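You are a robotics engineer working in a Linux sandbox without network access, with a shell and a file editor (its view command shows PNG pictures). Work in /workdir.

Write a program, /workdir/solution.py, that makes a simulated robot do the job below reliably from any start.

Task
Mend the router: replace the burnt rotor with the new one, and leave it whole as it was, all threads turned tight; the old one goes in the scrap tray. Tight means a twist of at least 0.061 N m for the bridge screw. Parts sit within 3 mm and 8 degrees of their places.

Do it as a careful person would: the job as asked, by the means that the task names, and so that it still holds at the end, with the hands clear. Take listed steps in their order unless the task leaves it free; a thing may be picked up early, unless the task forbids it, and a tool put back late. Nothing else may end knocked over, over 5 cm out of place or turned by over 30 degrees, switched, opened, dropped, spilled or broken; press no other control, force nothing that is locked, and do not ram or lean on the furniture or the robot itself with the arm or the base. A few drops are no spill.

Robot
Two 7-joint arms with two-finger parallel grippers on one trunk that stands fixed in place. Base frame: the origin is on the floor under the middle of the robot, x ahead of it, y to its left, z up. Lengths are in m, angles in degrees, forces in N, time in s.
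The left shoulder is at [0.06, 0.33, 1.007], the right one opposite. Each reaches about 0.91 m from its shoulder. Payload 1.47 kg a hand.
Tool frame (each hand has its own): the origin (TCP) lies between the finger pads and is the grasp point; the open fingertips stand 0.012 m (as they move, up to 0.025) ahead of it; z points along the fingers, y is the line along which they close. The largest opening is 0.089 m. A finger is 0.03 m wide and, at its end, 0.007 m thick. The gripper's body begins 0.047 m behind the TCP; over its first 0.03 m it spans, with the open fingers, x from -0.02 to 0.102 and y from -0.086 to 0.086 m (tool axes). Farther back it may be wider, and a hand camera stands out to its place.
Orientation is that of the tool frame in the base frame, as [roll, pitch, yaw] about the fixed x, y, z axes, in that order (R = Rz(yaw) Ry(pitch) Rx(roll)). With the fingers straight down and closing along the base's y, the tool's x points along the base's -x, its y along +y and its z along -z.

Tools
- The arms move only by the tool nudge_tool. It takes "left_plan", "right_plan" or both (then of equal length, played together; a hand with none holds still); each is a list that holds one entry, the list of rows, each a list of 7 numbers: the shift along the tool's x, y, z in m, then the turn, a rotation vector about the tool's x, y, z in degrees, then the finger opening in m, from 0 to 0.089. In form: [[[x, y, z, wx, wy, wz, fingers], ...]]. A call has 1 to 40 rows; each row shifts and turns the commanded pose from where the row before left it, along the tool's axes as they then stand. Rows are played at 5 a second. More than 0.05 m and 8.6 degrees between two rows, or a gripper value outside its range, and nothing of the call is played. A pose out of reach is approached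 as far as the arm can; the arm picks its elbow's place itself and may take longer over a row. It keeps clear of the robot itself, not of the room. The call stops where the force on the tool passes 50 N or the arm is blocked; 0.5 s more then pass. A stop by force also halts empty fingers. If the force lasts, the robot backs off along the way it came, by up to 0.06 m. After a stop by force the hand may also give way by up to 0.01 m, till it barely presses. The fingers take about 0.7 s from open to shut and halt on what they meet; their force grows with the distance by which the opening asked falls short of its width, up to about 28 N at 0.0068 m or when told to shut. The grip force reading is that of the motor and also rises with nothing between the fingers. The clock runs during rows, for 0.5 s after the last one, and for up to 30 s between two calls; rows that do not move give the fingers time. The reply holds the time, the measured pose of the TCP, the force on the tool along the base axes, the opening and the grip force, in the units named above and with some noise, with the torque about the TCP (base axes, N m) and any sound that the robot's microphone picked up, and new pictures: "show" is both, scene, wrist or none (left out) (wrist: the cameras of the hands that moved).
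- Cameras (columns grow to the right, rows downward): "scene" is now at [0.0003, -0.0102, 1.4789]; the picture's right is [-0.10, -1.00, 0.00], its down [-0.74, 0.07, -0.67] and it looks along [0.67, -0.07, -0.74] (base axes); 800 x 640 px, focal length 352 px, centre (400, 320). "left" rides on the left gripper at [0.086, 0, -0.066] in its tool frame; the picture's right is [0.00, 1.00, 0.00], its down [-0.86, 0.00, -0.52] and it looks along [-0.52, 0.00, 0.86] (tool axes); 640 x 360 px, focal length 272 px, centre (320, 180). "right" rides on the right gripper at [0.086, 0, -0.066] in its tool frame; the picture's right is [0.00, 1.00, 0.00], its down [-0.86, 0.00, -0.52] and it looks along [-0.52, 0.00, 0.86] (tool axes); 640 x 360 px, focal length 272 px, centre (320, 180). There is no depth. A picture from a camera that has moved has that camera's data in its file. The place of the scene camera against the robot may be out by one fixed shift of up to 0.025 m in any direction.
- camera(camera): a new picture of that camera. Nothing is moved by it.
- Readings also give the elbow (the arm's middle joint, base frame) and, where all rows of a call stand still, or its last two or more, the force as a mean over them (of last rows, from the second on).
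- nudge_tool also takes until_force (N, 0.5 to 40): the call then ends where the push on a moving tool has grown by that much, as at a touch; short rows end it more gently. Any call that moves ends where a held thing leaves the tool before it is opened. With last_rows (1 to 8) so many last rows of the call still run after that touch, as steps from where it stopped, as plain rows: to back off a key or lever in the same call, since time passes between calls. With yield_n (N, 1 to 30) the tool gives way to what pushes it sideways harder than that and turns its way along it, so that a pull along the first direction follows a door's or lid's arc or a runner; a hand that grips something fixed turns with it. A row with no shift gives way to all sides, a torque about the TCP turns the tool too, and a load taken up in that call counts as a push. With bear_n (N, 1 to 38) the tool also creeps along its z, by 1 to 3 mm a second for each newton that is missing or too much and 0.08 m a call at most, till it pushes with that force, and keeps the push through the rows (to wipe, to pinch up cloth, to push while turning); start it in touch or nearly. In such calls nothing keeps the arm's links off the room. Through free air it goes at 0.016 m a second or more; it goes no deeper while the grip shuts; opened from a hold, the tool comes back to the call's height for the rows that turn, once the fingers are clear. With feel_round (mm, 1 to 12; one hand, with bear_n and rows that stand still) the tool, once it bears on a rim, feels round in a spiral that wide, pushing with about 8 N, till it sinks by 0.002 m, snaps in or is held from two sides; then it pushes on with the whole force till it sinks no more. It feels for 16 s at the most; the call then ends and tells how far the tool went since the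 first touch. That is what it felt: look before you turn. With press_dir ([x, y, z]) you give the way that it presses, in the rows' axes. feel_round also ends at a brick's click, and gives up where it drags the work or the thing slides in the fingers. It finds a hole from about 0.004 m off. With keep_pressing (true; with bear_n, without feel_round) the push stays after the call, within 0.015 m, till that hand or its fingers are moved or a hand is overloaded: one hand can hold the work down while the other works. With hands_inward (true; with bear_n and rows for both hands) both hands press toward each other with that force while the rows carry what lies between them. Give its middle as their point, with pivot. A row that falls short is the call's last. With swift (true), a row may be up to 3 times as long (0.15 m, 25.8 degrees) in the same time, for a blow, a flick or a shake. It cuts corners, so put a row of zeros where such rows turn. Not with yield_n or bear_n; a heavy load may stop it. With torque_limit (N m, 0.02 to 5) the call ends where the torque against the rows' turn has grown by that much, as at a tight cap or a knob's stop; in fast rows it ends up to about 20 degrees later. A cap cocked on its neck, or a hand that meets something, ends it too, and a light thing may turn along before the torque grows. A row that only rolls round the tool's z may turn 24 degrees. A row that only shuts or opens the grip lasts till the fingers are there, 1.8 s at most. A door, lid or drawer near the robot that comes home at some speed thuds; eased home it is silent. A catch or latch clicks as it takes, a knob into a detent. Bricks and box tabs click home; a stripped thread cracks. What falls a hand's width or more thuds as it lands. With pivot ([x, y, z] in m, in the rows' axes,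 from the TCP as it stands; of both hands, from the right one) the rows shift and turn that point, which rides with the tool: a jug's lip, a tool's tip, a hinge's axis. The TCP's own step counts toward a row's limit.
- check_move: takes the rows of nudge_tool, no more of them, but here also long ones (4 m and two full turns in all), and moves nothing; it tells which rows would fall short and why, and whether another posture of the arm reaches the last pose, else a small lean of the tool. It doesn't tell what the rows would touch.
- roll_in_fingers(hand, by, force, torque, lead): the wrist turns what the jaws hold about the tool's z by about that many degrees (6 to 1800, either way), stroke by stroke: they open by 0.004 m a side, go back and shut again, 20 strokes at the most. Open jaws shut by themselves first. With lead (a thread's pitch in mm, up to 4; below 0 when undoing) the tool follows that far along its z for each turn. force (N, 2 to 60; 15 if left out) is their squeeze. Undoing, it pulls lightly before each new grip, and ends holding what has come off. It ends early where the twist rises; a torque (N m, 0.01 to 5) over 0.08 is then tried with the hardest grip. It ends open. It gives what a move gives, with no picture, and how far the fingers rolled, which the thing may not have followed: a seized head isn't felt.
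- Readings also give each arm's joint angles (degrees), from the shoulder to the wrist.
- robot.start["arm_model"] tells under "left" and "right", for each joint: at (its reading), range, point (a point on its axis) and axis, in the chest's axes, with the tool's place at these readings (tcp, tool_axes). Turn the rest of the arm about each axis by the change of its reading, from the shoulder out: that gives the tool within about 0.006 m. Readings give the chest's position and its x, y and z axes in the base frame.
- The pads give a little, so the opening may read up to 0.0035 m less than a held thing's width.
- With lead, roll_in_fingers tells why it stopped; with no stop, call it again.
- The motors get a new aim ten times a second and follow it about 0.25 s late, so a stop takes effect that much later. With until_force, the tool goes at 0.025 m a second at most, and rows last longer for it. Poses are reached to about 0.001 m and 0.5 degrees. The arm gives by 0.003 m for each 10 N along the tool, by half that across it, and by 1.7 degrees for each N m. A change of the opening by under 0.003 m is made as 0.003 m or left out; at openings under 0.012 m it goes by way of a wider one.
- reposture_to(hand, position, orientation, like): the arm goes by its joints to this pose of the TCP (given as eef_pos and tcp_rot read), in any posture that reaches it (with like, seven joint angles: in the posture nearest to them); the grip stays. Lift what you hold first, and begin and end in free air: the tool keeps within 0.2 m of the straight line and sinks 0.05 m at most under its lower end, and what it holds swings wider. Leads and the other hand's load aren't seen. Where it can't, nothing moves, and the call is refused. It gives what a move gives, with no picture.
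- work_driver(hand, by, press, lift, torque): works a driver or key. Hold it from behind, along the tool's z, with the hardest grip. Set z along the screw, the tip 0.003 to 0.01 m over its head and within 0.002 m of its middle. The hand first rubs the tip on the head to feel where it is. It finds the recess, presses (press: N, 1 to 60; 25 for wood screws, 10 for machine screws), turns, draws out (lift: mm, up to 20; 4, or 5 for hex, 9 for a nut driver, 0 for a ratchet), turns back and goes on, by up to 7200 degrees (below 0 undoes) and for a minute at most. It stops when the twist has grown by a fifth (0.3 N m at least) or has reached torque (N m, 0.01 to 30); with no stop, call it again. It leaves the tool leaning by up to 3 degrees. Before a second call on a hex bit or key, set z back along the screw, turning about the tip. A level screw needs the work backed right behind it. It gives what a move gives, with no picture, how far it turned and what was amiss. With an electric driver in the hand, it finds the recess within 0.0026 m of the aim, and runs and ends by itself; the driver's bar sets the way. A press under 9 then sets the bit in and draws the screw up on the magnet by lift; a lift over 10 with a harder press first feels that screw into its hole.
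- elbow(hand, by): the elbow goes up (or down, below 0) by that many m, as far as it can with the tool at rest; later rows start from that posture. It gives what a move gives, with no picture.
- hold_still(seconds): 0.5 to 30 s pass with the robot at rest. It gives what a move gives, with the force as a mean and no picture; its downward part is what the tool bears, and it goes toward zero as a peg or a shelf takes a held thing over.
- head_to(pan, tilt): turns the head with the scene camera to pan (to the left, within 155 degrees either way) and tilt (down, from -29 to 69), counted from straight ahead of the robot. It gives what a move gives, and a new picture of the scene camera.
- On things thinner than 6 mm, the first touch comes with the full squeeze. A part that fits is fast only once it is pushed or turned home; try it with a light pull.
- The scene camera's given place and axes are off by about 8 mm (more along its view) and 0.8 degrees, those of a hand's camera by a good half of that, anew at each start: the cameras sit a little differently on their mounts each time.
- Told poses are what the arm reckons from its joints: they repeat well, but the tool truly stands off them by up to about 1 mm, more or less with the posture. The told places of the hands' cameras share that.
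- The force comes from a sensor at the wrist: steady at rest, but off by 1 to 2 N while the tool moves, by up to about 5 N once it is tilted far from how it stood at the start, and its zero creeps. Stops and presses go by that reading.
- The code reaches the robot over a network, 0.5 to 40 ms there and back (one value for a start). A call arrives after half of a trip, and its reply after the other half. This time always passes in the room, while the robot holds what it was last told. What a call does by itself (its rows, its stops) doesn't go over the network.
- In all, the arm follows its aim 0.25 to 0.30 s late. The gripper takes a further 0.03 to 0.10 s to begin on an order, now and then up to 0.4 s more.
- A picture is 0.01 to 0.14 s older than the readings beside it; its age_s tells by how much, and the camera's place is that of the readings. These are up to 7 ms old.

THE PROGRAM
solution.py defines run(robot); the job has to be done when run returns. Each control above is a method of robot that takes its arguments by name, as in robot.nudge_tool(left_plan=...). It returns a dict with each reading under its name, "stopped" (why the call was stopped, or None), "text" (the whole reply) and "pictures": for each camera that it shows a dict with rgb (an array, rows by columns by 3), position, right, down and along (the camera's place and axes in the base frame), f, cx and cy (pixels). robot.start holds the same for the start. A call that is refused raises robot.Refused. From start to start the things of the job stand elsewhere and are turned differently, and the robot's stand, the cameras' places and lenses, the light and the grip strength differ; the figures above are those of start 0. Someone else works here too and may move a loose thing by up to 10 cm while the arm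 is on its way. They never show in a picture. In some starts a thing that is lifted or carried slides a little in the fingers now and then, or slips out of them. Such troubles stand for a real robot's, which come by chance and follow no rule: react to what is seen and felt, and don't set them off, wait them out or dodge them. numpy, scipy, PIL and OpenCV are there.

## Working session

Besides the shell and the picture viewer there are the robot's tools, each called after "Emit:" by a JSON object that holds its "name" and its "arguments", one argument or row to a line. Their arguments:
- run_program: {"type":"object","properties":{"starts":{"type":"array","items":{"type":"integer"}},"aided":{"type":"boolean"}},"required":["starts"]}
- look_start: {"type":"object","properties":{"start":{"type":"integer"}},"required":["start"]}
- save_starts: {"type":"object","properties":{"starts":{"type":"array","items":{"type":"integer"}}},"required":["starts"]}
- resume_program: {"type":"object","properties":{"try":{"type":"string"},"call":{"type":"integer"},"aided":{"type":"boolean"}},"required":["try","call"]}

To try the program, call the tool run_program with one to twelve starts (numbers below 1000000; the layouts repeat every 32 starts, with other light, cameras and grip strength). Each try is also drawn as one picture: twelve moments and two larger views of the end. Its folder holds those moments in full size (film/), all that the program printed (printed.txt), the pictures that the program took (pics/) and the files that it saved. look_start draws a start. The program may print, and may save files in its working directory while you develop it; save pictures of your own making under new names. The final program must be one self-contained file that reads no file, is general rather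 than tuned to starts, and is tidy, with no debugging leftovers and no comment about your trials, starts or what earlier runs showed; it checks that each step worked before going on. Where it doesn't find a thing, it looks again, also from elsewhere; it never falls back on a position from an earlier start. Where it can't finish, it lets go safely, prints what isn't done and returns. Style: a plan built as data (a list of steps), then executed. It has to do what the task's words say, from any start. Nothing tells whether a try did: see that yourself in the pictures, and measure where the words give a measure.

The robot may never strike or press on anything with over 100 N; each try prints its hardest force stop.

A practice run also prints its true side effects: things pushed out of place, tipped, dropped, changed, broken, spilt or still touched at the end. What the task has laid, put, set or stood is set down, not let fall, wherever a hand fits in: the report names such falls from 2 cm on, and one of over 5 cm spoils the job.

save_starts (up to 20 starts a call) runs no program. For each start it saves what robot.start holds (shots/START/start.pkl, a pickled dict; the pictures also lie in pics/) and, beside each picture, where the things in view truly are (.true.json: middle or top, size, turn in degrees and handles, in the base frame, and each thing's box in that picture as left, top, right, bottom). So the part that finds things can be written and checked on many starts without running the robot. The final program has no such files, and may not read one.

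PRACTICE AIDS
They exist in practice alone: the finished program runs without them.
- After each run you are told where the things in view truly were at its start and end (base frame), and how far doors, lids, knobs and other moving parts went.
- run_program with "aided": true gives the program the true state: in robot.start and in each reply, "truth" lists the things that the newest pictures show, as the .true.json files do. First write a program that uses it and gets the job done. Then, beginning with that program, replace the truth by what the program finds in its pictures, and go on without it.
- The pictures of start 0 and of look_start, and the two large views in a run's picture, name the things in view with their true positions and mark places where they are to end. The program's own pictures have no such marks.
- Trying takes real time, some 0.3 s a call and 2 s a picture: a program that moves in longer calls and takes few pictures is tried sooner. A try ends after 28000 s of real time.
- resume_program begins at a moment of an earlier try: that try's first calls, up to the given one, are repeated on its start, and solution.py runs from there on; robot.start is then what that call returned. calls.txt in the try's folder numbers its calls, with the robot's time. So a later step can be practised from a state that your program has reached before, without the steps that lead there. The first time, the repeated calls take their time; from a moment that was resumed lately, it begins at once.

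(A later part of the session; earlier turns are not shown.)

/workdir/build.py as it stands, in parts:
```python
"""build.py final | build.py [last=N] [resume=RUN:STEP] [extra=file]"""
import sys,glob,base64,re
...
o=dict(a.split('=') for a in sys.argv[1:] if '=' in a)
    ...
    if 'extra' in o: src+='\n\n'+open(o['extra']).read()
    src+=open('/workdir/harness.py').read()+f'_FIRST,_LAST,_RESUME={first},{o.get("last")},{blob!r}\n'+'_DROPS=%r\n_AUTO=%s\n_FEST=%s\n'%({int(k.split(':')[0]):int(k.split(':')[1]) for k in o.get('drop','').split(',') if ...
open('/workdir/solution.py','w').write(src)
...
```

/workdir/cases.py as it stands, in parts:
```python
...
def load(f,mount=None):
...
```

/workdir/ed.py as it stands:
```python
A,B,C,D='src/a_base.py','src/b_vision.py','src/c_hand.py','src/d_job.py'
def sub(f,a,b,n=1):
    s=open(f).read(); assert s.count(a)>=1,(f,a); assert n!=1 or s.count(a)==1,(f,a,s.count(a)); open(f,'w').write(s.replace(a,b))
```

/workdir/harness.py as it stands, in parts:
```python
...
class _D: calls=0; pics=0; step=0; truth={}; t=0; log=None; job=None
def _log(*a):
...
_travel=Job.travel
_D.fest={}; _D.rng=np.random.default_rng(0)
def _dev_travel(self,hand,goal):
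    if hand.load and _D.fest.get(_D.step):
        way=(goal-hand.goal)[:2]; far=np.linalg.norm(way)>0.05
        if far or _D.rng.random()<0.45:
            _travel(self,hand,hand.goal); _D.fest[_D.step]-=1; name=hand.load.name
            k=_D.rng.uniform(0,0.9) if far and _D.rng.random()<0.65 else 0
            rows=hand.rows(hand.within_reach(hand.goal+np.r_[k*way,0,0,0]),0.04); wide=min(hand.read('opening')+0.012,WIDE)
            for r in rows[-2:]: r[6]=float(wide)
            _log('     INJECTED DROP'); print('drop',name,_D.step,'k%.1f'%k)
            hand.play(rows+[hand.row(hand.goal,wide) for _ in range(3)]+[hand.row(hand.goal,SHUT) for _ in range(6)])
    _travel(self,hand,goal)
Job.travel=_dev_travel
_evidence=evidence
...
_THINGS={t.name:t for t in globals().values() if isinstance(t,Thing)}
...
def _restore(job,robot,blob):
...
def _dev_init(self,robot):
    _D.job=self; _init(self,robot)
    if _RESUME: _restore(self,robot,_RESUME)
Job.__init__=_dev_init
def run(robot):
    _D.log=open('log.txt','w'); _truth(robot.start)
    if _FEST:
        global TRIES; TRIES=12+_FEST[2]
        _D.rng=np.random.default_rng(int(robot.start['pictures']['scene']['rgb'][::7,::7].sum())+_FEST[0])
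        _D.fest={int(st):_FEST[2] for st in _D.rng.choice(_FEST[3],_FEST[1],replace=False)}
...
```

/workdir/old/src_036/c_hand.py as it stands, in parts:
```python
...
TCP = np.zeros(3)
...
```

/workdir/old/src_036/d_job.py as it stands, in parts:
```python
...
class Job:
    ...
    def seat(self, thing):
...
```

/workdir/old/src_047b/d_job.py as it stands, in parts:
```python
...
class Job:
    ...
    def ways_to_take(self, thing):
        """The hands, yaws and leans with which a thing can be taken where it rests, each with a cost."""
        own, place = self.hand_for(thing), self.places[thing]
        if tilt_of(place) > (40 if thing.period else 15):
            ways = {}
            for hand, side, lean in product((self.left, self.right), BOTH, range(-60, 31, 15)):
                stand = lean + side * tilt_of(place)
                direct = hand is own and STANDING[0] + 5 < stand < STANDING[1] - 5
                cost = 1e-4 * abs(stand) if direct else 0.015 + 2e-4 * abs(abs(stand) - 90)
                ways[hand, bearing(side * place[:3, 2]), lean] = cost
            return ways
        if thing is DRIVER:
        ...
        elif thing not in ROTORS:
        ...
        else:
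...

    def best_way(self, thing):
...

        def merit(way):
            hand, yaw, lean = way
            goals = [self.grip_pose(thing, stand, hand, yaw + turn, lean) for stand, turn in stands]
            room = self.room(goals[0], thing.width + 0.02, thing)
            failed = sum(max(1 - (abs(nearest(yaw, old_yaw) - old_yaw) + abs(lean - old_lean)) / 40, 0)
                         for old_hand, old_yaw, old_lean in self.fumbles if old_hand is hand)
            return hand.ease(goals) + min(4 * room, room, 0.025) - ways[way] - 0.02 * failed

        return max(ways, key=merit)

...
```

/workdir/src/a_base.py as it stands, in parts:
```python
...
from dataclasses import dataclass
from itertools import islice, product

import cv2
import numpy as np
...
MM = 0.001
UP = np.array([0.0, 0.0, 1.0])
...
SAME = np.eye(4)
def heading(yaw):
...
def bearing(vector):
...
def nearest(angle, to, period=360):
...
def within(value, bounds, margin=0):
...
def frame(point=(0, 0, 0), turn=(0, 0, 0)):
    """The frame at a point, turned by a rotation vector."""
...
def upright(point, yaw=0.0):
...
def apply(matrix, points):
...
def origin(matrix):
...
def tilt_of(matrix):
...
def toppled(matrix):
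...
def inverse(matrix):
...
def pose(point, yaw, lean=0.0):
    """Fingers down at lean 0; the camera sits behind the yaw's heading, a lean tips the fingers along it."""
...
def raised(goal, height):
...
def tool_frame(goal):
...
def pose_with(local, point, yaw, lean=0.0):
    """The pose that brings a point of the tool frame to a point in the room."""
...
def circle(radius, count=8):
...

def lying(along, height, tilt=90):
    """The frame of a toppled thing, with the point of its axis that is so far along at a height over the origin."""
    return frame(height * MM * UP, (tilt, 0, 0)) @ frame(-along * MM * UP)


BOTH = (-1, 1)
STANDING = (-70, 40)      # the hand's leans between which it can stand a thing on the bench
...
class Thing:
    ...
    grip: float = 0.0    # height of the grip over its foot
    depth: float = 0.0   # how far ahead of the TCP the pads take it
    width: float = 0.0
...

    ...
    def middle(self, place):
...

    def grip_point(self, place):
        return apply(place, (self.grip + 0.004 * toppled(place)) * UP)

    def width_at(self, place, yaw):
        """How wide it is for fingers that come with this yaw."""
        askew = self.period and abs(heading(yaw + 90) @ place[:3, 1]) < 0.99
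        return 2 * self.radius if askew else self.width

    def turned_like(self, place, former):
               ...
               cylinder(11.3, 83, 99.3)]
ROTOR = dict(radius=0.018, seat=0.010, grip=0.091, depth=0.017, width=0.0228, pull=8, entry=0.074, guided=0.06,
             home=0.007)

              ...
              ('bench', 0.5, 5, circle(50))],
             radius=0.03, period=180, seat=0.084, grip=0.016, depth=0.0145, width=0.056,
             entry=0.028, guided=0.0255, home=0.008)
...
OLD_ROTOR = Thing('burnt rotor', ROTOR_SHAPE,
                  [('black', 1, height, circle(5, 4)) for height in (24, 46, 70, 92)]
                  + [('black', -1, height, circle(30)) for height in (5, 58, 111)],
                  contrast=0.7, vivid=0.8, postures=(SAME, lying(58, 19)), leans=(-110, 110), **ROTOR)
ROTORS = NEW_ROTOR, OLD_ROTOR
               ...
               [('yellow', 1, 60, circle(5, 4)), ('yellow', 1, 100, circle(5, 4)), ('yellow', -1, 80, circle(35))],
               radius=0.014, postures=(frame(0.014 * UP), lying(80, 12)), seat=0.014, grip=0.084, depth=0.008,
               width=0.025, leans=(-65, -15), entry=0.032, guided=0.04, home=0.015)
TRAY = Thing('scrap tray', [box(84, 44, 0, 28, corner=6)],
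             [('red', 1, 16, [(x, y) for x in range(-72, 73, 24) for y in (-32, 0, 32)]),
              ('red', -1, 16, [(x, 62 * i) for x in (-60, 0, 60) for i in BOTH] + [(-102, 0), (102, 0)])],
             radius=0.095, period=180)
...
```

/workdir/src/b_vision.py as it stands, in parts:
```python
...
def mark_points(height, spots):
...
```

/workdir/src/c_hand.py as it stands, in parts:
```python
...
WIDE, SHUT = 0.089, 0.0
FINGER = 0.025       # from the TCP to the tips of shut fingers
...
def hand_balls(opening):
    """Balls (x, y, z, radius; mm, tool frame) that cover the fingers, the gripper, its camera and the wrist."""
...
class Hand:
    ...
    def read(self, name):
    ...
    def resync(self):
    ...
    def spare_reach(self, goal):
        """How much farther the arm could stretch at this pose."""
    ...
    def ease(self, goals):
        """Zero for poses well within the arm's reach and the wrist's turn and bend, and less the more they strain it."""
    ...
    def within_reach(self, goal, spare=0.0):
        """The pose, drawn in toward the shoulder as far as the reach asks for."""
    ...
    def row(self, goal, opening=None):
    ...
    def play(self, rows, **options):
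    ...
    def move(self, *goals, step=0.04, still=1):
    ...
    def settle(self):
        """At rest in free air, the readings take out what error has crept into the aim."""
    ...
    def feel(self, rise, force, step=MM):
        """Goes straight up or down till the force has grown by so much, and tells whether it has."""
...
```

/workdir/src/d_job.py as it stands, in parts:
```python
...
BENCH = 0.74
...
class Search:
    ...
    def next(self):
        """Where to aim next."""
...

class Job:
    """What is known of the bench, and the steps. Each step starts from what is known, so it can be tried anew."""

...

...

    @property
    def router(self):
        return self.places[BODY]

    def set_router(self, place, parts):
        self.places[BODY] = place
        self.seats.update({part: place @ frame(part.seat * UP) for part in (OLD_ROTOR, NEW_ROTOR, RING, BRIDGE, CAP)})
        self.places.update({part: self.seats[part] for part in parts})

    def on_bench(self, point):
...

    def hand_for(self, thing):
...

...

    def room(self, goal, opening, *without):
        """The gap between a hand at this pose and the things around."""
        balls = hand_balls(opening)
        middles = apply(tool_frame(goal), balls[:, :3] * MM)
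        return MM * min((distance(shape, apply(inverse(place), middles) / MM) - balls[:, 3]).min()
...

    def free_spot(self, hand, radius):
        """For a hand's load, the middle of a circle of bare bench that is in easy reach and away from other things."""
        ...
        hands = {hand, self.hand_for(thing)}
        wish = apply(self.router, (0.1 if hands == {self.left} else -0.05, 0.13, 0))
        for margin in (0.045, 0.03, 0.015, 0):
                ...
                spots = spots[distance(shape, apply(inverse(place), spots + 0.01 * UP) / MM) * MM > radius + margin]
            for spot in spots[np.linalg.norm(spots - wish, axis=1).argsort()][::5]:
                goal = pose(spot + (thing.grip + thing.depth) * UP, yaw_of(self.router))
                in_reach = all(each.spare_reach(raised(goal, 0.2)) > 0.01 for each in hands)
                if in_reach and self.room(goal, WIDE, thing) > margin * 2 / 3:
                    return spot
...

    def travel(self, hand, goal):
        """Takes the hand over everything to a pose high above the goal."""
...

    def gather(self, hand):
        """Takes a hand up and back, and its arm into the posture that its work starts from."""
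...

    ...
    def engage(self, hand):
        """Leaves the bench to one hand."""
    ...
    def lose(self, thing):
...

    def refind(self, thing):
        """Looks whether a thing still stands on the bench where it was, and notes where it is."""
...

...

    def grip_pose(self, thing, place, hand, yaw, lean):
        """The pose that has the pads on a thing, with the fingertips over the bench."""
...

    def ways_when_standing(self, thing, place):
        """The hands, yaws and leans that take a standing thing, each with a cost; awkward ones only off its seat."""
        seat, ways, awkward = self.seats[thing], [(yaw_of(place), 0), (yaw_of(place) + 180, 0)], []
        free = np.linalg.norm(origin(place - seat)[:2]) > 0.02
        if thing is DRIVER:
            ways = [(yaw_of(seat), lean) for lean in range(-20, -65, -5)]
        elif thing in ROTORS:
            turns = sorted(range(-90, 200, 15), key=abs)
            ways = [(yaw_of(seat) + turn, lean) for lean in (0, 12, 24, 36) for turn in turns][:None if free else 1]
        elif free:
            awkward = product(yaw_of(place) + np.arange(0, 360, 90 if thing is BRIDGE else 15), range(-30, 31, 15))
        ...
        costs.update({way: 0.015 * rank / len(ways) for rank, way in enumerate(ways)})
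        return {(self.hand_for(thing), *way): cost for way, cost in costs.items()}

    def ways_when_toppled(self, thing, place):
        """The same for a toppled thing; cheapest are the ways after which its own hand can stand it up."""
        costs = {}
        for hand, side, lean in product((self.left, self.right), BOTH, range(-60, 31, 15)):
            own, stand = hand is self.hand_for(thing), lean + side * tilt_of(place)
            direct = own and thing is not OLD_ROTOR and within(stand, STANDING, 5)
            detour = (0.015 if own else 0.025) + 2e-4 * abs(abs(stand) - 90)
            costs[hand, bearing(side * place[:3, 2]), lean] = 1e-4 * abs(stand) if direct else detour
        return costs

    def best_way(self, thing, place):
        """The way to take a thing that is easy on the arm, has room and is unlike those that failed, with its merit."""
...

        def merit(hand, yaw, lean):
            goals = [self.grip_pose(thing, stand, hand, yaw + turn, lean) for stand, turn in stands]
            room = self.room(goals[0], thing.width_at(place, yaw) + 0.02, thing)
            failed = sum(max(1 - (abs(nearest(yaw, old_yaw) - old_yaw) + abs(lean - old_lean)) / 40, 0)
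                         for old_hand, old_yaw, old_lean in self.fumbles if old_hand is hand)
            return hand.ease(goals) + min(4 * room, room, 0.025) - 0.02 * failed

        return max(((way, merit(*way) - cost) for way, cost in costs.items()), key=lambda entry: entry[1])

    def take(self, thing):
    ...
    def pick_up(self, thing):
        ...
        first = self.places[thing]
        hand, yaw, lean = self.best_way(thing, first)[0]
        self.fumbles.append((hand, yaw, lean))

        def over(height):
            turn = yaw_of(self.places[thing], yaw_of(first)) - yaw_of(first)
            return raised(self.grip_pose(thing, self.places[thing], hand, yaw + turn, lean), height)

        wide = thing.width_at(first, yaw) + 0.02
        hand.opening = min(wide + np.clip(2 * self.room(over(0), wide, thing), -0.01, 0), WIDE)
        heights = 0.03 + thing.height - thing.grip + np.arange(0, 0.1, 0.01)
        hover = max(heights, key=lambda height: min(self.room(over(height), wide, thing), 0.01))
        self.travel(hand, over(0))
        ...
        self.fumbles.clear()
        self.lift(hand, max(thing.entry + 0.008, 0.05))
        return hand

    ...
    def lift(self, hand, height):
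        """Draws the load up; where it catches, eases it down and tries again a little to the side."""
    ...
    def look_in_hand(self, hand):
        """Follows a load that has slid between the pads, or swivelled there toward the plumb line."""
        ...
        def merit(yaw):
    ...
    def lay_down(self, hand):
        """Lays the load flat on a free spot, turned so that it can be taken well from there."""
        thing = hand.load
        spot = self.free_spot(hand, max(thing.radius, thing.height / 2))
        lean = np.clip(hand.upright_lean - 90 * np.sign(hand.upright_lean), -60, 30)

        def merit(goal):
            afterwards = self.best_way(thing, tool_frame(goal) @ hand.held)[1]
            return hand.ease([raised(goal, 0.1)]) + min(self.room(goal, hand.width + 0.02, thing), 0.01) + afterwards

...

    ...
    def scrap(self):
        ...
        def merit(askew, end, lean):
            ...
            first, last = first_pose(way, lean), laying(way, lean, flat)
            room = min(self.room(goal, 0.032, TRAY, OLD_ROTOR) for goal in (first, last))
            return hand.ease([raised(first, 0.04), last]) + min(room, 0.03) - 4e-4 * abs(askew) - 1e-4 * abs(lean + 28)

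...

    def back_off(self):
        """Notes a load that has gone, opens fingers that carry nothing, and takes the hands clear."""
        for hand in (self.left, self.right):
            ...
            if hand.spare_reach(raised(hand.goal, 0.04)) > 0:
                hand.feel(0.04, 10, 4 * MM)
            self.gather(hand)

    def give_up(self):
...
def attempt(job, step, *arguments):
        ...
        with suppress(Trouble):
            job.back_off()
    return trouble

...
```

View /workdir/v/a.jpg

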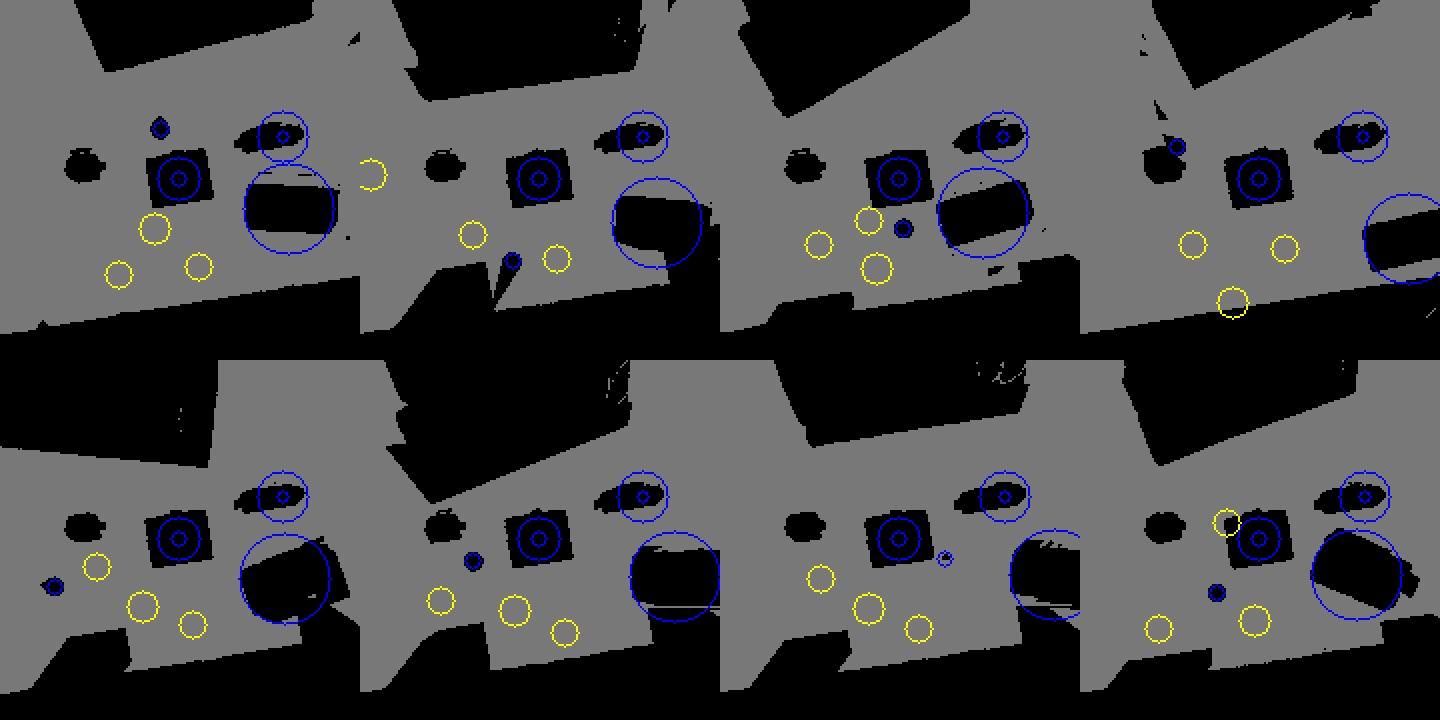

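```bash
cd /workdir && cat > e1.py <<'E'
from ed import *
sub(D,'''    def room(self, goal, opening, *without):
        """The gap between a hand at this pose and the things around."""
        balls = hand_balls(opening)
''','''    def room(self, goal, balls, *without):
        """The gap between the balls that cover a hand at this pose and the things around."""
''')
sub(D,"self.room(goal, WIDE, thing) > margin","self.room(goal, hand_balls(WIDE), thing) > margin")
sub(D,"self.room(goals[0], thing.width_at(place, yaw) + 0.02, thing)","self.room(goals[0], hand_balls(thing.width_at(place, yaw) + 0.02), thing)")
sub(D,"self.room(over(0), wide, thing)","self.room(over(0), hand_balls(wide), thing)")
sub(D,"self.room(over(height), wide, thing)","self.room(over(height), hand_balls(wide), thing)")
sub(D,"self.room(goal, hand.width + 0.02, thing)","self.room(goal, hand.balls, thing)")
sub(D,"self.room(goal, 0.032, TRAY, OLD_ROTOR)","self.room(goal, hand_balls(0.032), TRAY, OLD_ROTOR)")
sub(D,"wish = apply(self.router, (0.1 if hands == {self.left} else -0.05, 0.13, 0))","wish = (0.15, 0.09, 0) if hands == {self.left} else (-0.05, 0.12, 0)")
sub(D,'''            for spot in spots[np.linalg.norm(spots - wish, axis=1).argsort()][::5]:
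''','''            costs = np.linalg.norm((apply(inverse(self.router), spots) - wish) * (1, 2.5, 0), axis=1)
            for spot in spots[costs.argsort()][::5]:
''')
sub(D,"each.spare_reach(raised(goal, 0.2)) > 0.01","each.spare_reach(raised(goal, 0.17)) > 0.01")
s=open(D).read()
a=s.index('    def travel(self'); b=s.index('    def gather(self')
s=s[:a]+'''    def high_way(self, hand, goal):
        """The poses that take an empty hand over everything."""
        tops = [thing.middle(place)[2] + thing.height / 2 for thing, place in self.places.items()]
        ends = []
        for end in (hand.goal, goal):
            poses = [raised(end, max([BENCH + 0.13, *tops]) + over - end[2]) for over in np.linspace(0.08, 0.052, 8)]
            ends.append(next((high for high in poses if hand.spare_reach(high) > 0), hand.within_reach(poses[-1])))
        return ends[int(hand.goal[2] > ends[0][2]):]

    def low_way(self, hand, goal):
        """The poses that keep a load clear of everything, but no higher, so that it can't fall far."""
        way, balls = goal - hand.goal, hand.balls
        path = np.linspace(hand.goal, goal, int(np.linalg.norm(way[:2]) / 0.02 + np.linalg.norm(way[3:]) / 8) + 2)
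        for step in path:
            step[2] += BENCH + 0.035 - min(apply(tool_frame(step), balls[:, :3] * MM)[:, 2] - balls[:, 3] * MM)
            while self.room(step, balls, hand.load) < 0.02:
                step[2] += 0.003
        path[0, 2] = max(path[0, 2], hand.goal[2] - 0.02)
        ranks = np.arange(len(path))
        path[:, 2] = (path[:, 2] - 0.02 * np.maximum(abs(ranks - ranks[:, None]) - 1, 0)).max(1)
        return [hand.within_reach(step) for step in path]

    def travel(self, hand, goal):
        """Takes the hand to a pose well above the goal."""
        self.engage(hand)
        hand.move(*(self.low_way if hand.load else self.high_way)(hand, goal), still=2)
        hand.settle()

'''+s[b:]
open(D,'w').write(s)
sub(D,'''            if thing in ROTORS:
                self.travel(hand, hand.goal)
                self.look_in_hand(hand)
''','''            if thing in ROTORS:
                self.look_in_hand(hand)
''')
sub(D,"self.lift(hand, max(thing.entry + 0.008, 0.05))","self.lift(hand, 0.04 if self.is_free(thing, first) else max(thing.entry + 0.008, 0.04))")
sub(D,'''        free = np.linalg.norm(origin(place - seat)[:2]) > 0.02
''','''        free = self.is_free(thing, place)
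''')
sub(D,'''    def refind(self, thing):''','''    def is_free(self, thing, place):
        """Whether a thing at this place is away from its seat."""
        return np.linalg.norm(origin(place - self.seats[thing])[:2]) > 0.02

    def refind(self, thing):''')
sub(C,'''    @property
    def upright_lean(self):''','''    @property
    def balls(self):
        """The balls that cover the hand, and points all round its load."""
        rims = [mark_points(height, [(0, 0), *circle(self.load.radius / MM, 12)])
                for height in np.linspace(0, self.load.height / MM, 5)]
        return np.vstack([hand_balls(self.width + 0.02), np.pad(apply(self.held, np.vstack(rims)) / MM, ((0, 0), (0, 1)))])

    @property
    def upright_lean(self):''')
h=open('harness.py').read()
a=h.index('def _dev_travel'); b=h.index('Job.travel=_dev_travel')
h=h[:a]+'''def _dev_travel(self,hand,goal):
    if hand.load and _D.fest.get(_D.step):
        self.engage(hand); path=self.low_way(hand,goal)
        if len(path)>4:
            _D.fest[_D.step]-=1; name=hand.load.name; k=int(_D.rng.integers(1,len(path)+1))
            rows=[r for g in path[:k] for r in hand.rows(g,0.04)]; wide=min(hand.read('opening')+0.012,WIDE)
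            for r in rows[-2:]: r[6]=float(wide)
            _log('     INJECTED DROP'); print('drop',name,_D.step,'%d/%d'%(k,len(path)),'h%d'%(1e3*(origin(hand.aim@hand.held)[2]-BENCH)))
            hand.play(rows+[hand.row(hand.goal,wide) for _ in range(3)]+[hand.row(hand.goal,SHUT) for _ in range(6)])
    _travel(self,hand,goal)
'''+h[b:]
open('harness.py','w').write(h)
E
python e1.py; grep -n "hang" src/*.py | grep -v change | cut -c1-160; grep -n "self.travel(" src/d_job.py | cut -c1-140
```

```text
src/c_hand.py:84:    def hang(self):
src/d_job.py:152:            view = hand.within_reach(pose(point + (0.175 + hand.hang) * UP - back * heading(yaw), yaw, lean), 0.01)
src/d_job.py:450:        hand.move(raised(goal, hand.hang))
src/d_job.py:451:        if not hand.feel(-hand.hang - 0.025, 2.5, 2 * MM):
338:        self.travel(hand, over(0))
430:        self.travel(hand, hand.carry_pose(spot, yaw))
449:        self.travel(hand, goal)
469:        self.travel(hand, hand.carry_pose(point, yaw))
491:        self.travel(hand, goal)
537:        self.travel(hand, max(views, key=hand.spare_reach))
539:        self.travel(hand, first_pose(way, lean))
567:            self.travel(hand, above)
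692:        self.travel(hand, hand.carry_pose(origin(head), yaw_of(head) + SWING))
```

```bash
cd /workdir && cat > e1.py <<'E'
from ed import *
sub(D,"while self.room(step, balls, hand.load) < 0.02:","while self.room(step, balls, hand.load) < 0.024:")
sub(D,'''        hand.move(raised(goal, hand.hang))
        if not hand.feel(-hand.hang - 0.025, 2.5, 2 * MM):''','''        if not hand.feel(goal[2] - hand.goal[2] - 0.03, 2.5, 2 * MM):''')
sub(D,'''        """Lays the load flat on a free spot, turned so that it can be taken well from there."""
        thing = hand.load
        spot = self.free_spot(hand, max(thing.radius, thing.height / 2))
        lean = np.clip(hand.upright_lean - 90 * np.sign(hand.upright_lean), -60, 30)
''','''        """Lays the load on its flat side on a free spot, turned so that it can be taken well from there."""
        thing = hand.load
        spot = self.free_spot(hand, max(thing.radius, thing.height / 2))
        lean = np.clip(hand.upright_lean - (0 if thing.period else 90 * np.sign(hand.upright_lean)), *STANDING)
''')
sub(C,'''    @property
    def hang(self):
        """How far the fingers or the load may reach down under the TCP."""
        return max(0.04, np.linalg.norm(origin(self.held)) if self.load else 0)

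''','')
sub(D,"view = hand.within_reach(pose(point + (0.175 + hand.hang) * UP - back * heading(yaw), yaw, lean), 0.01)",
 "view = hand.within_reach(pose(point + (0.285 if hand.load else 0.215) * UP - back * heading(yaw), yaw, lean), 0.01)")
# ways with a place of the grip
s=open(D).read()
a=s.index('    def grip_pose(self'); b=s.index('    def ways_when_standing')
s=s[:a]+'''    def grip_pose(self, thing, place, way, turn=0):
        """The pose that has the pads on a thing, with the fingertips over the bench."""
        point, tilt = apply(place, way.grip * UP), np.radians(way.lean)
        tips = point[2] - (FINGER - thing.depth) * np.cos(tilt) - 0.015 * abs(np.sin(tilt))
        goal = pose_with(thing.depth * UP, point, nearest(way.yaw + turn, way.hand.middle_yaw), way.lean)
        return raised(goal, max(origin(self.router)[2] + 0.002 - tips, 0))

'''+s[b:]
open(D,'w').write(s)
sub(D,'''"""The hands, yaws and leans that take a standing thing, each with a cost; awkward ones only off its seat."""''','''"""The ways to take a standing thing, each with a cost; awkward ones only away from its seat."""''')
sub(D,"return {(self.hand_for(thing), *way): cost for way, cost in costs.items()}","return {Way(self.hand_for(thing), *way, thing.grip): cost for way, cost in costs.items()}")
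sub(D,'''        costs = {}
        for hand, side, lean in product((self.left, self.right), BOTH, range(-60, 31, 15)):
            own, stand = hand is self.hand_for(thing), lean + side * tilt_of(place)
            direct = own and thing is not OLD_ROTOR and within(stand, STANDING, 5)
            detour = (0.015 if own else 0.025) + 2e-4 * abs(abs(stand) - 90)
            costs[hand, bearing(side * place[:3, 2]), lean] = 1e-4 * abs(stand) if direct else detour
        return costs
''','''        costs, grips = {}, (thing.grip + 0.004, *thing.other_grips)
        for hand, side, lean, grip in product((self.left, self.right), BOTH, (-70, *range(-60, 31, 15)), grips):
            own, stand = hand is self.hand_for(thing), lean + side * tilt_of(place)
            if own and thing is not OLD_ROTOR and within(stand, STANDING, 5):
                cost = 1e-4 * abs(lean)
            else:
                cost = (0.015 if own else 0.025) + 2e-4 * abs(abs(stand) - 90)
            costs[Way(hand, bearing(side * place[:3, 2]), lean, grip)] = cost + 0.018 * (grip != grips[0])
        return costs
''')
sub(D,'''        def merit(hand, yaw, lean):
            goals = [self.grip_pose(thing, stand, hand, yaw + turn, lean) for stand, turn in stands]
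            room = self.room(goals[0], hand_balls(thing.width_at(place, yaw) + 0.02), thing)
            failed = sum(max(1 - (abs(nearest(yaw, old_yaw) - old_yaw) + abs(lean - old_lean)) / 40, 0)
                         for old_hand, old_yaw, old_lean in self.fumbles if old_hand is hand)
            return hand.ease(goals) + min(4 * room, room, 0.025) - 0.02 * failed

        return max(((way, merit(*way) - cost) for way, cost in costs.items()), key=lambda entry: entry[1])
''','''        def merit(way):
            goals = [self.grip_pose(thing, stand, way, turn) for stand, turn in stands]
            room = self.room(goals[0], hand_balls(thing.width_for(place, way) + 0.02), thing)
            failed = sum(way.likeness(fumble) for fumble in self.fumbles)
            return way.hand.ease(goals) + min(4 * room, room, 0.025) - 0.02 * failed - costs[way]

        best = max(costs, key=merit)
        return best, merit(best)
''')
sub(D,'''        hand, yaw, lean = self.best_way(thing, first)[0]
        self.fumbles.append((hand, yaw, lean))
''','''        way = self.best_way(thing, first)[0]
        hand, wide = way.hand, thing.width_for(first, way) + 0.02
        self.fumbles.append(way)
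''')
sub(D,"self.grip_pose(thing, self.places[thing], hand, yaw + turn, lean)","self.grip_pose(thing, self.places[thing], way, turn)")
sub(D,'''        wide = thing.width_at(first, yaw) + 0.02
''','')
sub(D,'''class Job:
''','''class Way(NamedTuple):
    """How a thing is taken: the hand's yaw and lean, and the height of the grip over the thing's foot."""
    hand: Hand
    yaw: float
    lean: float
    grip: float

    def likeness(self, other):
        turn = abs(nearest(self.yaw, other.yaw) - other.yaw) + abs(self.lean - other.lean)
        return max(1 - turn / 40, 0) * (self.hand is other.hand) + 0.2 * (self.grip == other.grip)


class Job:
''')
sub(A,"from itertools import islice, product\n","from itertools import islice, product\nfrom typing import NamedTuple\n")
sub(A,'''    def grip_point(self, place):
        return apply(place, (self.grip + 0.004 * toppled(place)) * UP)

    def width_at(self, place, yaw):
        """How wide it is for fingers that come with this yaw."""
        askew = self.period and abs(heading(yaw + 90) @ place[:3, 1]) < 0.99
        return 2 * self.radius if askew else self.width
''','''    def width_for(self, place, way):
        """How wide it is between fingers that take it this way."""
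        askew = self.period and abs(heading(way.yaw + 90) @ place[:3, 1]) < 0.99
        return 2 * self.radius if askew or way.grip in self.other_grips else self.width
''')
sub(A,'''    depth: float = 0.0 ''','''    other_grips: tuple = ()        # where else it can be taken when it has toppled
    depth: float = 0.0 ''')
sub(A,'''grip=0.091, depth=0.017, width=0.0228, pull=8, entry=0.074, guided=0.06,
             home=0.007)''','''grip=0.091, other_grips=(0.048, 0.03), depth=0.017, width=0.0228, pull=8,
             entry=0.074, guided=0.06, home=0.007)''')
sub(A,"grip=0.084, depth=0.008,","grip=0.084, other_grips=(0.064,), depth=0.008,")
sub(A,'''def lying(along, height, tilt=90):
    """The frame of a toppled thing, with the point of its axis that is so far along at a height over the origin."""
    return frame(height * MM * UP, (tilt, 0, 0)) @ frame(-along * MM * UP)''','''def lying(along, height, tilt=90, spin=0):
    """The frame of a toppled thing, with the point of its axis that is so far along at a height over the origin."""
    return frame(height * MM * UP, (tilt, 0, 0)) @ upright(-along * MM * UP, spin)''')
sub(A,"radius=0.03, period=180, seat=0.084,","radius=0.03, period=180, postures=(SAME, lying(11, 11, 180), lying(11, 13, 148, 90)), seat=0.084,")
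sub(D,'''    def back_off(self):
        """Notes a load that has gone, opens fingers that carry nothing, and takes the hands clear."""''','''    def back_off(self, trouble):
        """Notes a load that has gone, opens fingers that carry nothing, and takes the hands clear."""''')
sub(D,'''                hand.feel(0.04, 10, 4 * MM)
            self.gather(hand)''','''                hand.feel(0.04, 10, 4 * MM)
            if not hand.load or isinstance(trouble, OutOfReach):
                self.gather(hand)''')
sub(D,"job.back_off()","job.back_off(trouble)")
sub('harness.py','''    if _RESUME: _restore(self,robot,_RESUME)
''','''    if _RESUME: _restore(self,robot,_RESUME)
    if _RESUME and _SYNC:
        for h in (self.left,self.right):
            sg=1 if h.side=='left' else -1; h.load=None; h.opening=float(h.read('opening'))
            h.goal=pose(h.position,h.middle_yaw+sg*h.read('joint angles')[6]); h.resync()
        if _SYNC in _THINGS and _THINGS[_SYNC] in self.places: self.lose(_THINGS[_SYNC])
''')
sub('build.py',"+'_DROPS=%r","+'_SYNC=%r\\n'%o.get('sync')+'_DROPS=%r")
E
python e1.py; python build.py resume=048_start29:10 'sync=brush ring' last=11; python lg.py 048_start29 10 | grep -E "reposture|DROP" | head
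```

```text
/workdir/runs/048_start29 === 10 put the brush ring on (call 173, t 604)

 INJECTED DROP
 189 639.5 reposture l [0.38 0.15 1.0798] J [49 -23 -16 120 -6 82 -145] E [0.03 0.39 1.3]
 INJECTED DROP
 213 695.8 reposture l [0.3798 0.1504 1.0801] J [49 -22 -16 120 -6 82 -145] E [0.03 0.39 1.3]
 229 763.9 reposture l [0.3798 0.1497 1.0803] J [49 -23 -16 120 -6 82 -144] E [0.03 0.39 1.3]
 245 818.2 reposture l [0.3796 0.1502 1.08] J [49 -23 -16 120 -6 82 -145] E [0.03 0.39 1.3]
 261 871.3 reposture l [0.38 0.1497 1.0803] J [49 -23 -16 120 -6 82 -144] E [0.03 0.39 1.3]
 277 920.7 reposture l [0.3797 0.1503 1.0803] J [50 -23 -16 120 -6 82 -144] E [0.03 0.39 1.3]
 294 968.0 reposture l [0.3802 0.1499 1.0801] J [50 -23 -16 120 -6 82 -144] E [0.03 0.39 1.3]
 310 1017.4 reposture l [0.3796 0.15 1.0798] J [50 -23 -16 120 -6 82 -145] E [0.03 0.39 1.3]
```

```bash
cd /workdir && cat > e1.py <<'E'
from ed import *
sub(D,'''        for hand, side, lean, grip in product((self.left, self.right), BOTH, (-70, *range(-60, 31, 15)), grips):''',
'''        leans = np.linspace(-70 if thing.period else -60, 30, 7)
        for hand, side, lean, grip in product((self.left, self.right), BOTH, leans, grips):''')
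sub(D,"cost = 1e-4 * abs(lean)\n","cost = 1e-4 * abs(stand)\n")
E
python e1.py; python build.py resume=048_start29:10 'sync=brush ring' last=11
```

```text
/workdir/runs/048_start29 === 10 put the brush ring on (call 173, t 604)
```

Emit:
{"name": "resume_program", "arguments": {
  "try": "048_start29",
  "call": 213,
  "aided": true
}}

```text
start 29: the program ran to its end; ended at 2274 s after 348 calls; force stops 0; side effects: none; picture: runs/049_start29/film.png
truly, at the start (base frame, m): new rotor middle [0.383, 0.048, 0.8], turned 15.0 degrees; router cap middle [0.549, -0.006, 0.856], turned -81.0 degrees; scrap tray inside top [0.461, -0.244, 0.744], turned -95.0 degrees; hex screwdriver middle [0.632, -0.216, 0.808], turned -81.0 degrees; scrap tray middle [0.461, -0.244, 0.754], turned -95.0 degrees
truly, at the end (base frame, m): new rotor middle [0.549, -0.006, 0.81], turned -164.0 degrees; brush ring middle [0.414, -0.068, 0.769], turned 150.0 degrees; bearing bridge middle [0.437, 0.126, 0.751], turned -82.0 degrees; router cap middle [0.546, 0.296, 0.773], turned -18.0 degrees; burnt rotor middle [0.464, -0.238, 0.762], turned -5.0 degrees; scrap tray inside top [0.461, -0.244, 0.744], turned -95.0 degrees
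! 10 t747 the fingers met something on their way round the brush ring
! 10 t832 the fingers met something on their way round the brush ring
! 10 t903 the fingers met something on their way round the brush ring
! 10 t987 the fingers met something on their way round the brush ring
! 10 t1063 the fingers met something on their way round the brush ring
! 10 t1143 the fingers met something on their way round the brush ring
! 10 t1212 the fingers met something on their way round the brush ring
! 10 t1296 the fingers met something on their way round the brush ring
! 10 t1385 the fingers met something on their way round the brush ring
! 10 t1730 the brush ring is not to be seen
! 10 t1980 the brush ring is not to be seen
! 10 t2233 the brush ring is not to be seen
Could not put the brush ring on: the brush ring is not to be seen.
Not done: put the brush ring on
NEW ROTOR NOT IN [(0.549, -0.006, 0.81, -164.0, 1)] [(0.414, -0.068, 0.769, 150.0, 90)]
end: t 2274.0 calls 521 pictures 100
```

```bash
cd /workdir && python lg.py 049_start29 10 400 | grep -E "LOCATED|grasp\.|pick_up|lay_down|T brush|GRASP" | cut -c1-150 | head -44
```

```text
 T brush ring [(0.49, -0.058, 0.751, 6.0, 180)]
 LOCATED brush ring d 1 tilt 180 true (0.49, -0.058, 0.751, 6.0, 180)
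 183 744.6 pick_up.move l n5 494.3 -61.6 856.9 y292 l-20 e [1.7 0.6 0.2] F [0.2 0.1 -0.2] g 0.07
 184 747.4 grasp.feel l n29 494.5 -62.6 830.6 y292 l-20 e [1.9 -0.4 60.1] F [-0.3 -0.4 0.] g 0.07 11 TOUCH
 LOCATED brush ring d 1 tilt 180 true (0.49, -0.058, 0.751, 6.0, 180)
 203 826.7 pick_up.move r n5 494.1 -70.8 850.8 y-73 l-70 e [-0.4 -0.2 0.1] F [0.3 2.6 0.2] g 0.07
 204 831.6 grasp.feel r n29 494.4 -71.1 791.2 y-73 l-70 e [-0.1 -0.5 26.7] F [-0.1 2.6 1.4] g 0.07 22 TOUCH
 LOCATED brush ring d 1 tilt 180 true (0.49, -0.058, 0.751, 6.0, 180)
 221 898.2 pick_up.move l n5 491.9 -64.3 846.7 y96 l30 e [0.5 0.7 -0.5] F [0.4 0.3 -0.6] g 0.07
 222 903.4 grasp.feel l n26 492.0 -63.9 784.0 y96 l30 e [0.6 1.1 13.] F [0.3 -0.5 -0.2] g 0.07 24 TOUCH
 LOCATED brush ring d 1 tilt 180 true (0.49, -0.058, 0.751, 6.0, 180)
 240 981.5 pick_up.move r n5 492.0 -64.8 857.9 y-254 l30 e [-0.5 -0.1 0.7] F [-0.5 1. 0.3] g 0.07
 241 987.3 grasp.feel r n29 492.7 -65.0 785.5 y-254 l30 e [0.2 -0.3 14.5] F [-0.6 -0.2 0.7] g 0.07 27 TOUCH
 LOCATED brush ring d 1 tilt 180 true (0.49, -0.058, 0.751, 6.0, 180)
 259 1057.8 pick_up.move l n5 491.9 -60.9 856.0 y107 l13 e [0.4 0.1 0.2] F [0.4 0.9 -0.5] g 0.07
 260 1063.2 grasp.feel l n29 492.2 -61.4 789.4 y107 l13 e [0.7 -0.4 19.8] F [-0.4 0.7 0.6] g 0.07 25 TOUCH
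 LOCATED brush ring d 1 tilt 180 true (0.49, -0.058, 0.751, 6.0, 180)
 278 1137.4 pick_up.move r n5 494.1 -67.0 857.2 y-73 l-37 e [1.1 -0.9 0.1] F [0. 1.6 0.6] g 0.07
 279 1143.3 grasp.feel r n29 494.1 -67.7 783.5 y-73 l-37 e [1.1 -1.6 12.6] F [-0.7 0.4 0.7] g 0.07 27 TOUCH
 LOCATED brush ring d 1 tilt 180 true (0.49, -0.058, 0.751, 6.0, 180)
 296 1205.9 pick_up.move l n5 490.8 -62.4 856.8 y287 l-20 e [-1.2 0.1 0.1] F [0.4 0.7 -0.1] g 0.07
 297 1211.5 grasp.feel l n29 490.8 -63.4 787.8 y287 l-20 e [-1.2 -0.9 17.3] F [0.4 0.1 0.1] g 0.07 26 TOUCH
 LOCATED brush ring d 1 tilt 180 true (0.49, -0.058, 0.751, 6.0, 180)
 316 1290.9 pick_up.move r n5 492.3 -63.0 856.0 y-73 l-20 e [0.3 -0.5 -0.7] F [-0.2 1.4 -0.1] g 0.07
 317 1296.5 grasp.feel r n29 492.0 -63.3 787.7 y-73 l-20 e [0. -0.8 17.2] F [-0.7 1.3 0.9] g 0.07 25 TOUCH
 LOCATED brush ring d 1 tilt 180 true (0.49, -0.058, 0.751, 6.0, 180)
 339 1379.7 pick_up.move r n5 491.6 -61.0 856.0 y-253 l13 e [0.1 -0. 0.2] F [-0.3 1.5 0.4] g 0.07
 340 1385.2 grasp.feel r n29 492.2 -60.3 789.0 y-253 l13 e [0.7 0.7 19.4] F [-1.2 1. 1.4] g 0.07 25 TOUCH
 LOCATED brush ring d 1 tilt 180 true (0.49, -0.058, 0.751, 6.0, 180)
 363 1469.9 pick_up.move r n5 491.5 -69.7 844.7 y-84 l-53 e [-0.3 -0.6 -0.3] F [0.1 3.2 0.4] g 0.07
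 364 1475.8 grasp.feel r n26 492.0 -69.6 771.2 y-84 l-53 e [0.2 -0.5 2.4] F [-0.4 2.7 0.4] g 0.07 26 TOUCH
 365 1476.8 grasp.move r n2 491.7 -69.7 773.7 y-84 l-53 e [-0.1 -0.6 0.5] F [-0.3 2.9 0.] g 0.07
 366 1478.5 grasp.fingers r n4 494.5 -69.8 774.5 y-84 l-53 e [2.7 -0.7 1.3] F [4.5 3.4 0.2] g 0.0564
 T brush ring [(0.493, -0.057, 0.751, 7.0, 180)]
 GRASP brush ring [-2.71 0.00 17.60 | -41.74 -41.74 82.80] mount [0.00 0.00 0.00 | 0.00 0.00 0.00]
 T brush ring [(0.49, -0.057, 0.791, 7.0, 179)]
 T brush ring [(0.416, -0.069, 0.807, 156.0, 90)]
 T brush ring [(0.416, -0.071, 0.806, 149.0, 87)]
 370 1497.3 lay_down.feel r n34 404.5 -91.4 781.4 y-300 l40 e [0.3 -0.1 30.5] F [-0.8 2.9 -0.5] g 0.0564 21 TOUCH
 T brush ring [(0.417, -0.071, 0.769, 149.0, 88)]
 T brush ring [(0.415, -0.069, 0.769, 150.0, 90)]
 372 1500.6 lay_down.move r n5 404.0 -91.3 861.1 y-300 l40 e [-0.2 -0. -0.3] F [-0.8 2.8 -0.6] g 0.074
 T brush ring [(0.414, -0.068, 0.769, 150.0, 90)]
```

```bash
cd /workdir && cat > e1.py <<'E'
from ed import *
sub(D,'''        for hand, side, lean, grip in product((self.left, self.right), BOTH, leans, grips):''',
'''        yaws = bearing(place[:3, 2]) + np.arange(0, 180 if tilt_of(place) > 170 else 1, 30)
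        for hand, side, yaw, lean, grip in product((self.left, self.right), BOTH, yaws, leans, grips):''')
sub(D,"costs[Way(hand, bearing(side * place[:3, 2]), lean, grip)]","costs[Way(hand, yaw + 90 - 90 * side, lean, grip)]")
sub(D,'''        lean = np.clip(hand.upright_lean - (0 if thing.period else 90 * np.sign(hand.upright_lean)), *STANDING)
''','''        tilt = 90 if not thing.period else 0 if abs(hand.upright_lean) < 113 else 180
        lean = np.clip(hand.upright_lean - tilt * np.sign(hand.upright_lean), *STANDING)
''')
sub(D,'"""Lays the load on its flat side on a free spot, turned so that it can be taken well from there."""','"""Lays the load on a free spot so that it comes to rest there, turned so that it can be taken well."""')
E
python e1.py; python build.py resume=048_start29:10 'sync=brush ring' last=11
```

```text
/workdir/runs/048_start29 === 10 put the brush ring on (call 173, t 604)
```

Emit:
{"name": "resume_program", "arguments": {
  "try": "048_start29",
  "call": 213,
  "aided": true
}}

```text
start 29: the program ran to its end; ended at 928 s after 69 calls; force stops 0; side effects: none; picture: runs/050_start29/film.png
truly, at the start (base frame, m): new rotor middle [0.383, 0.048, 0.8], turned 15.0 degrees; router cap middle [0.549, -0.006, 0.856], turned -81.0 degrees; scrap tray inside top [0.461, -0.244, 0.744], turned -95.0 degrees; hex screwdriver middle [0.632, -0.216, 0.808], turned -81.0 degrees; scrap tray middle [0.461, -0.244, 0.754], turned -95.0 degrees
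truly, at the end (base frame, m): new rotor middle [0.549, -0.006, 0.81], turned -164.0 degrees; brush ring middle [0.548, -0.006, 0.835], turned -81.0 degrees; bearing bridge middle [0.437, 0.126, 0.751], turned -82.0 degrees; router cap middle [0.546, 0.296, 0.773], turned -18.0 degrees; burnt rotor middle [0.464, -0.238, 0.762], turned -5.0 degrees; scrap tray inside top [0.461, -0.244, 0.744], turned -95.0 degrees; hex screwdriver middle [0.632, -0.216, 0.808], turned -81.0 degrees; leaflet middle [0.828, 0.027, 0.873], turned -81.0 degrees; scrap tray middle [0.461, -0.244, 0.754], turned -95.0 degrees
! 10 t882 the left hand fell short of its goal
The router is mended.
end: t 927.8 calls 242 pictures 19
```

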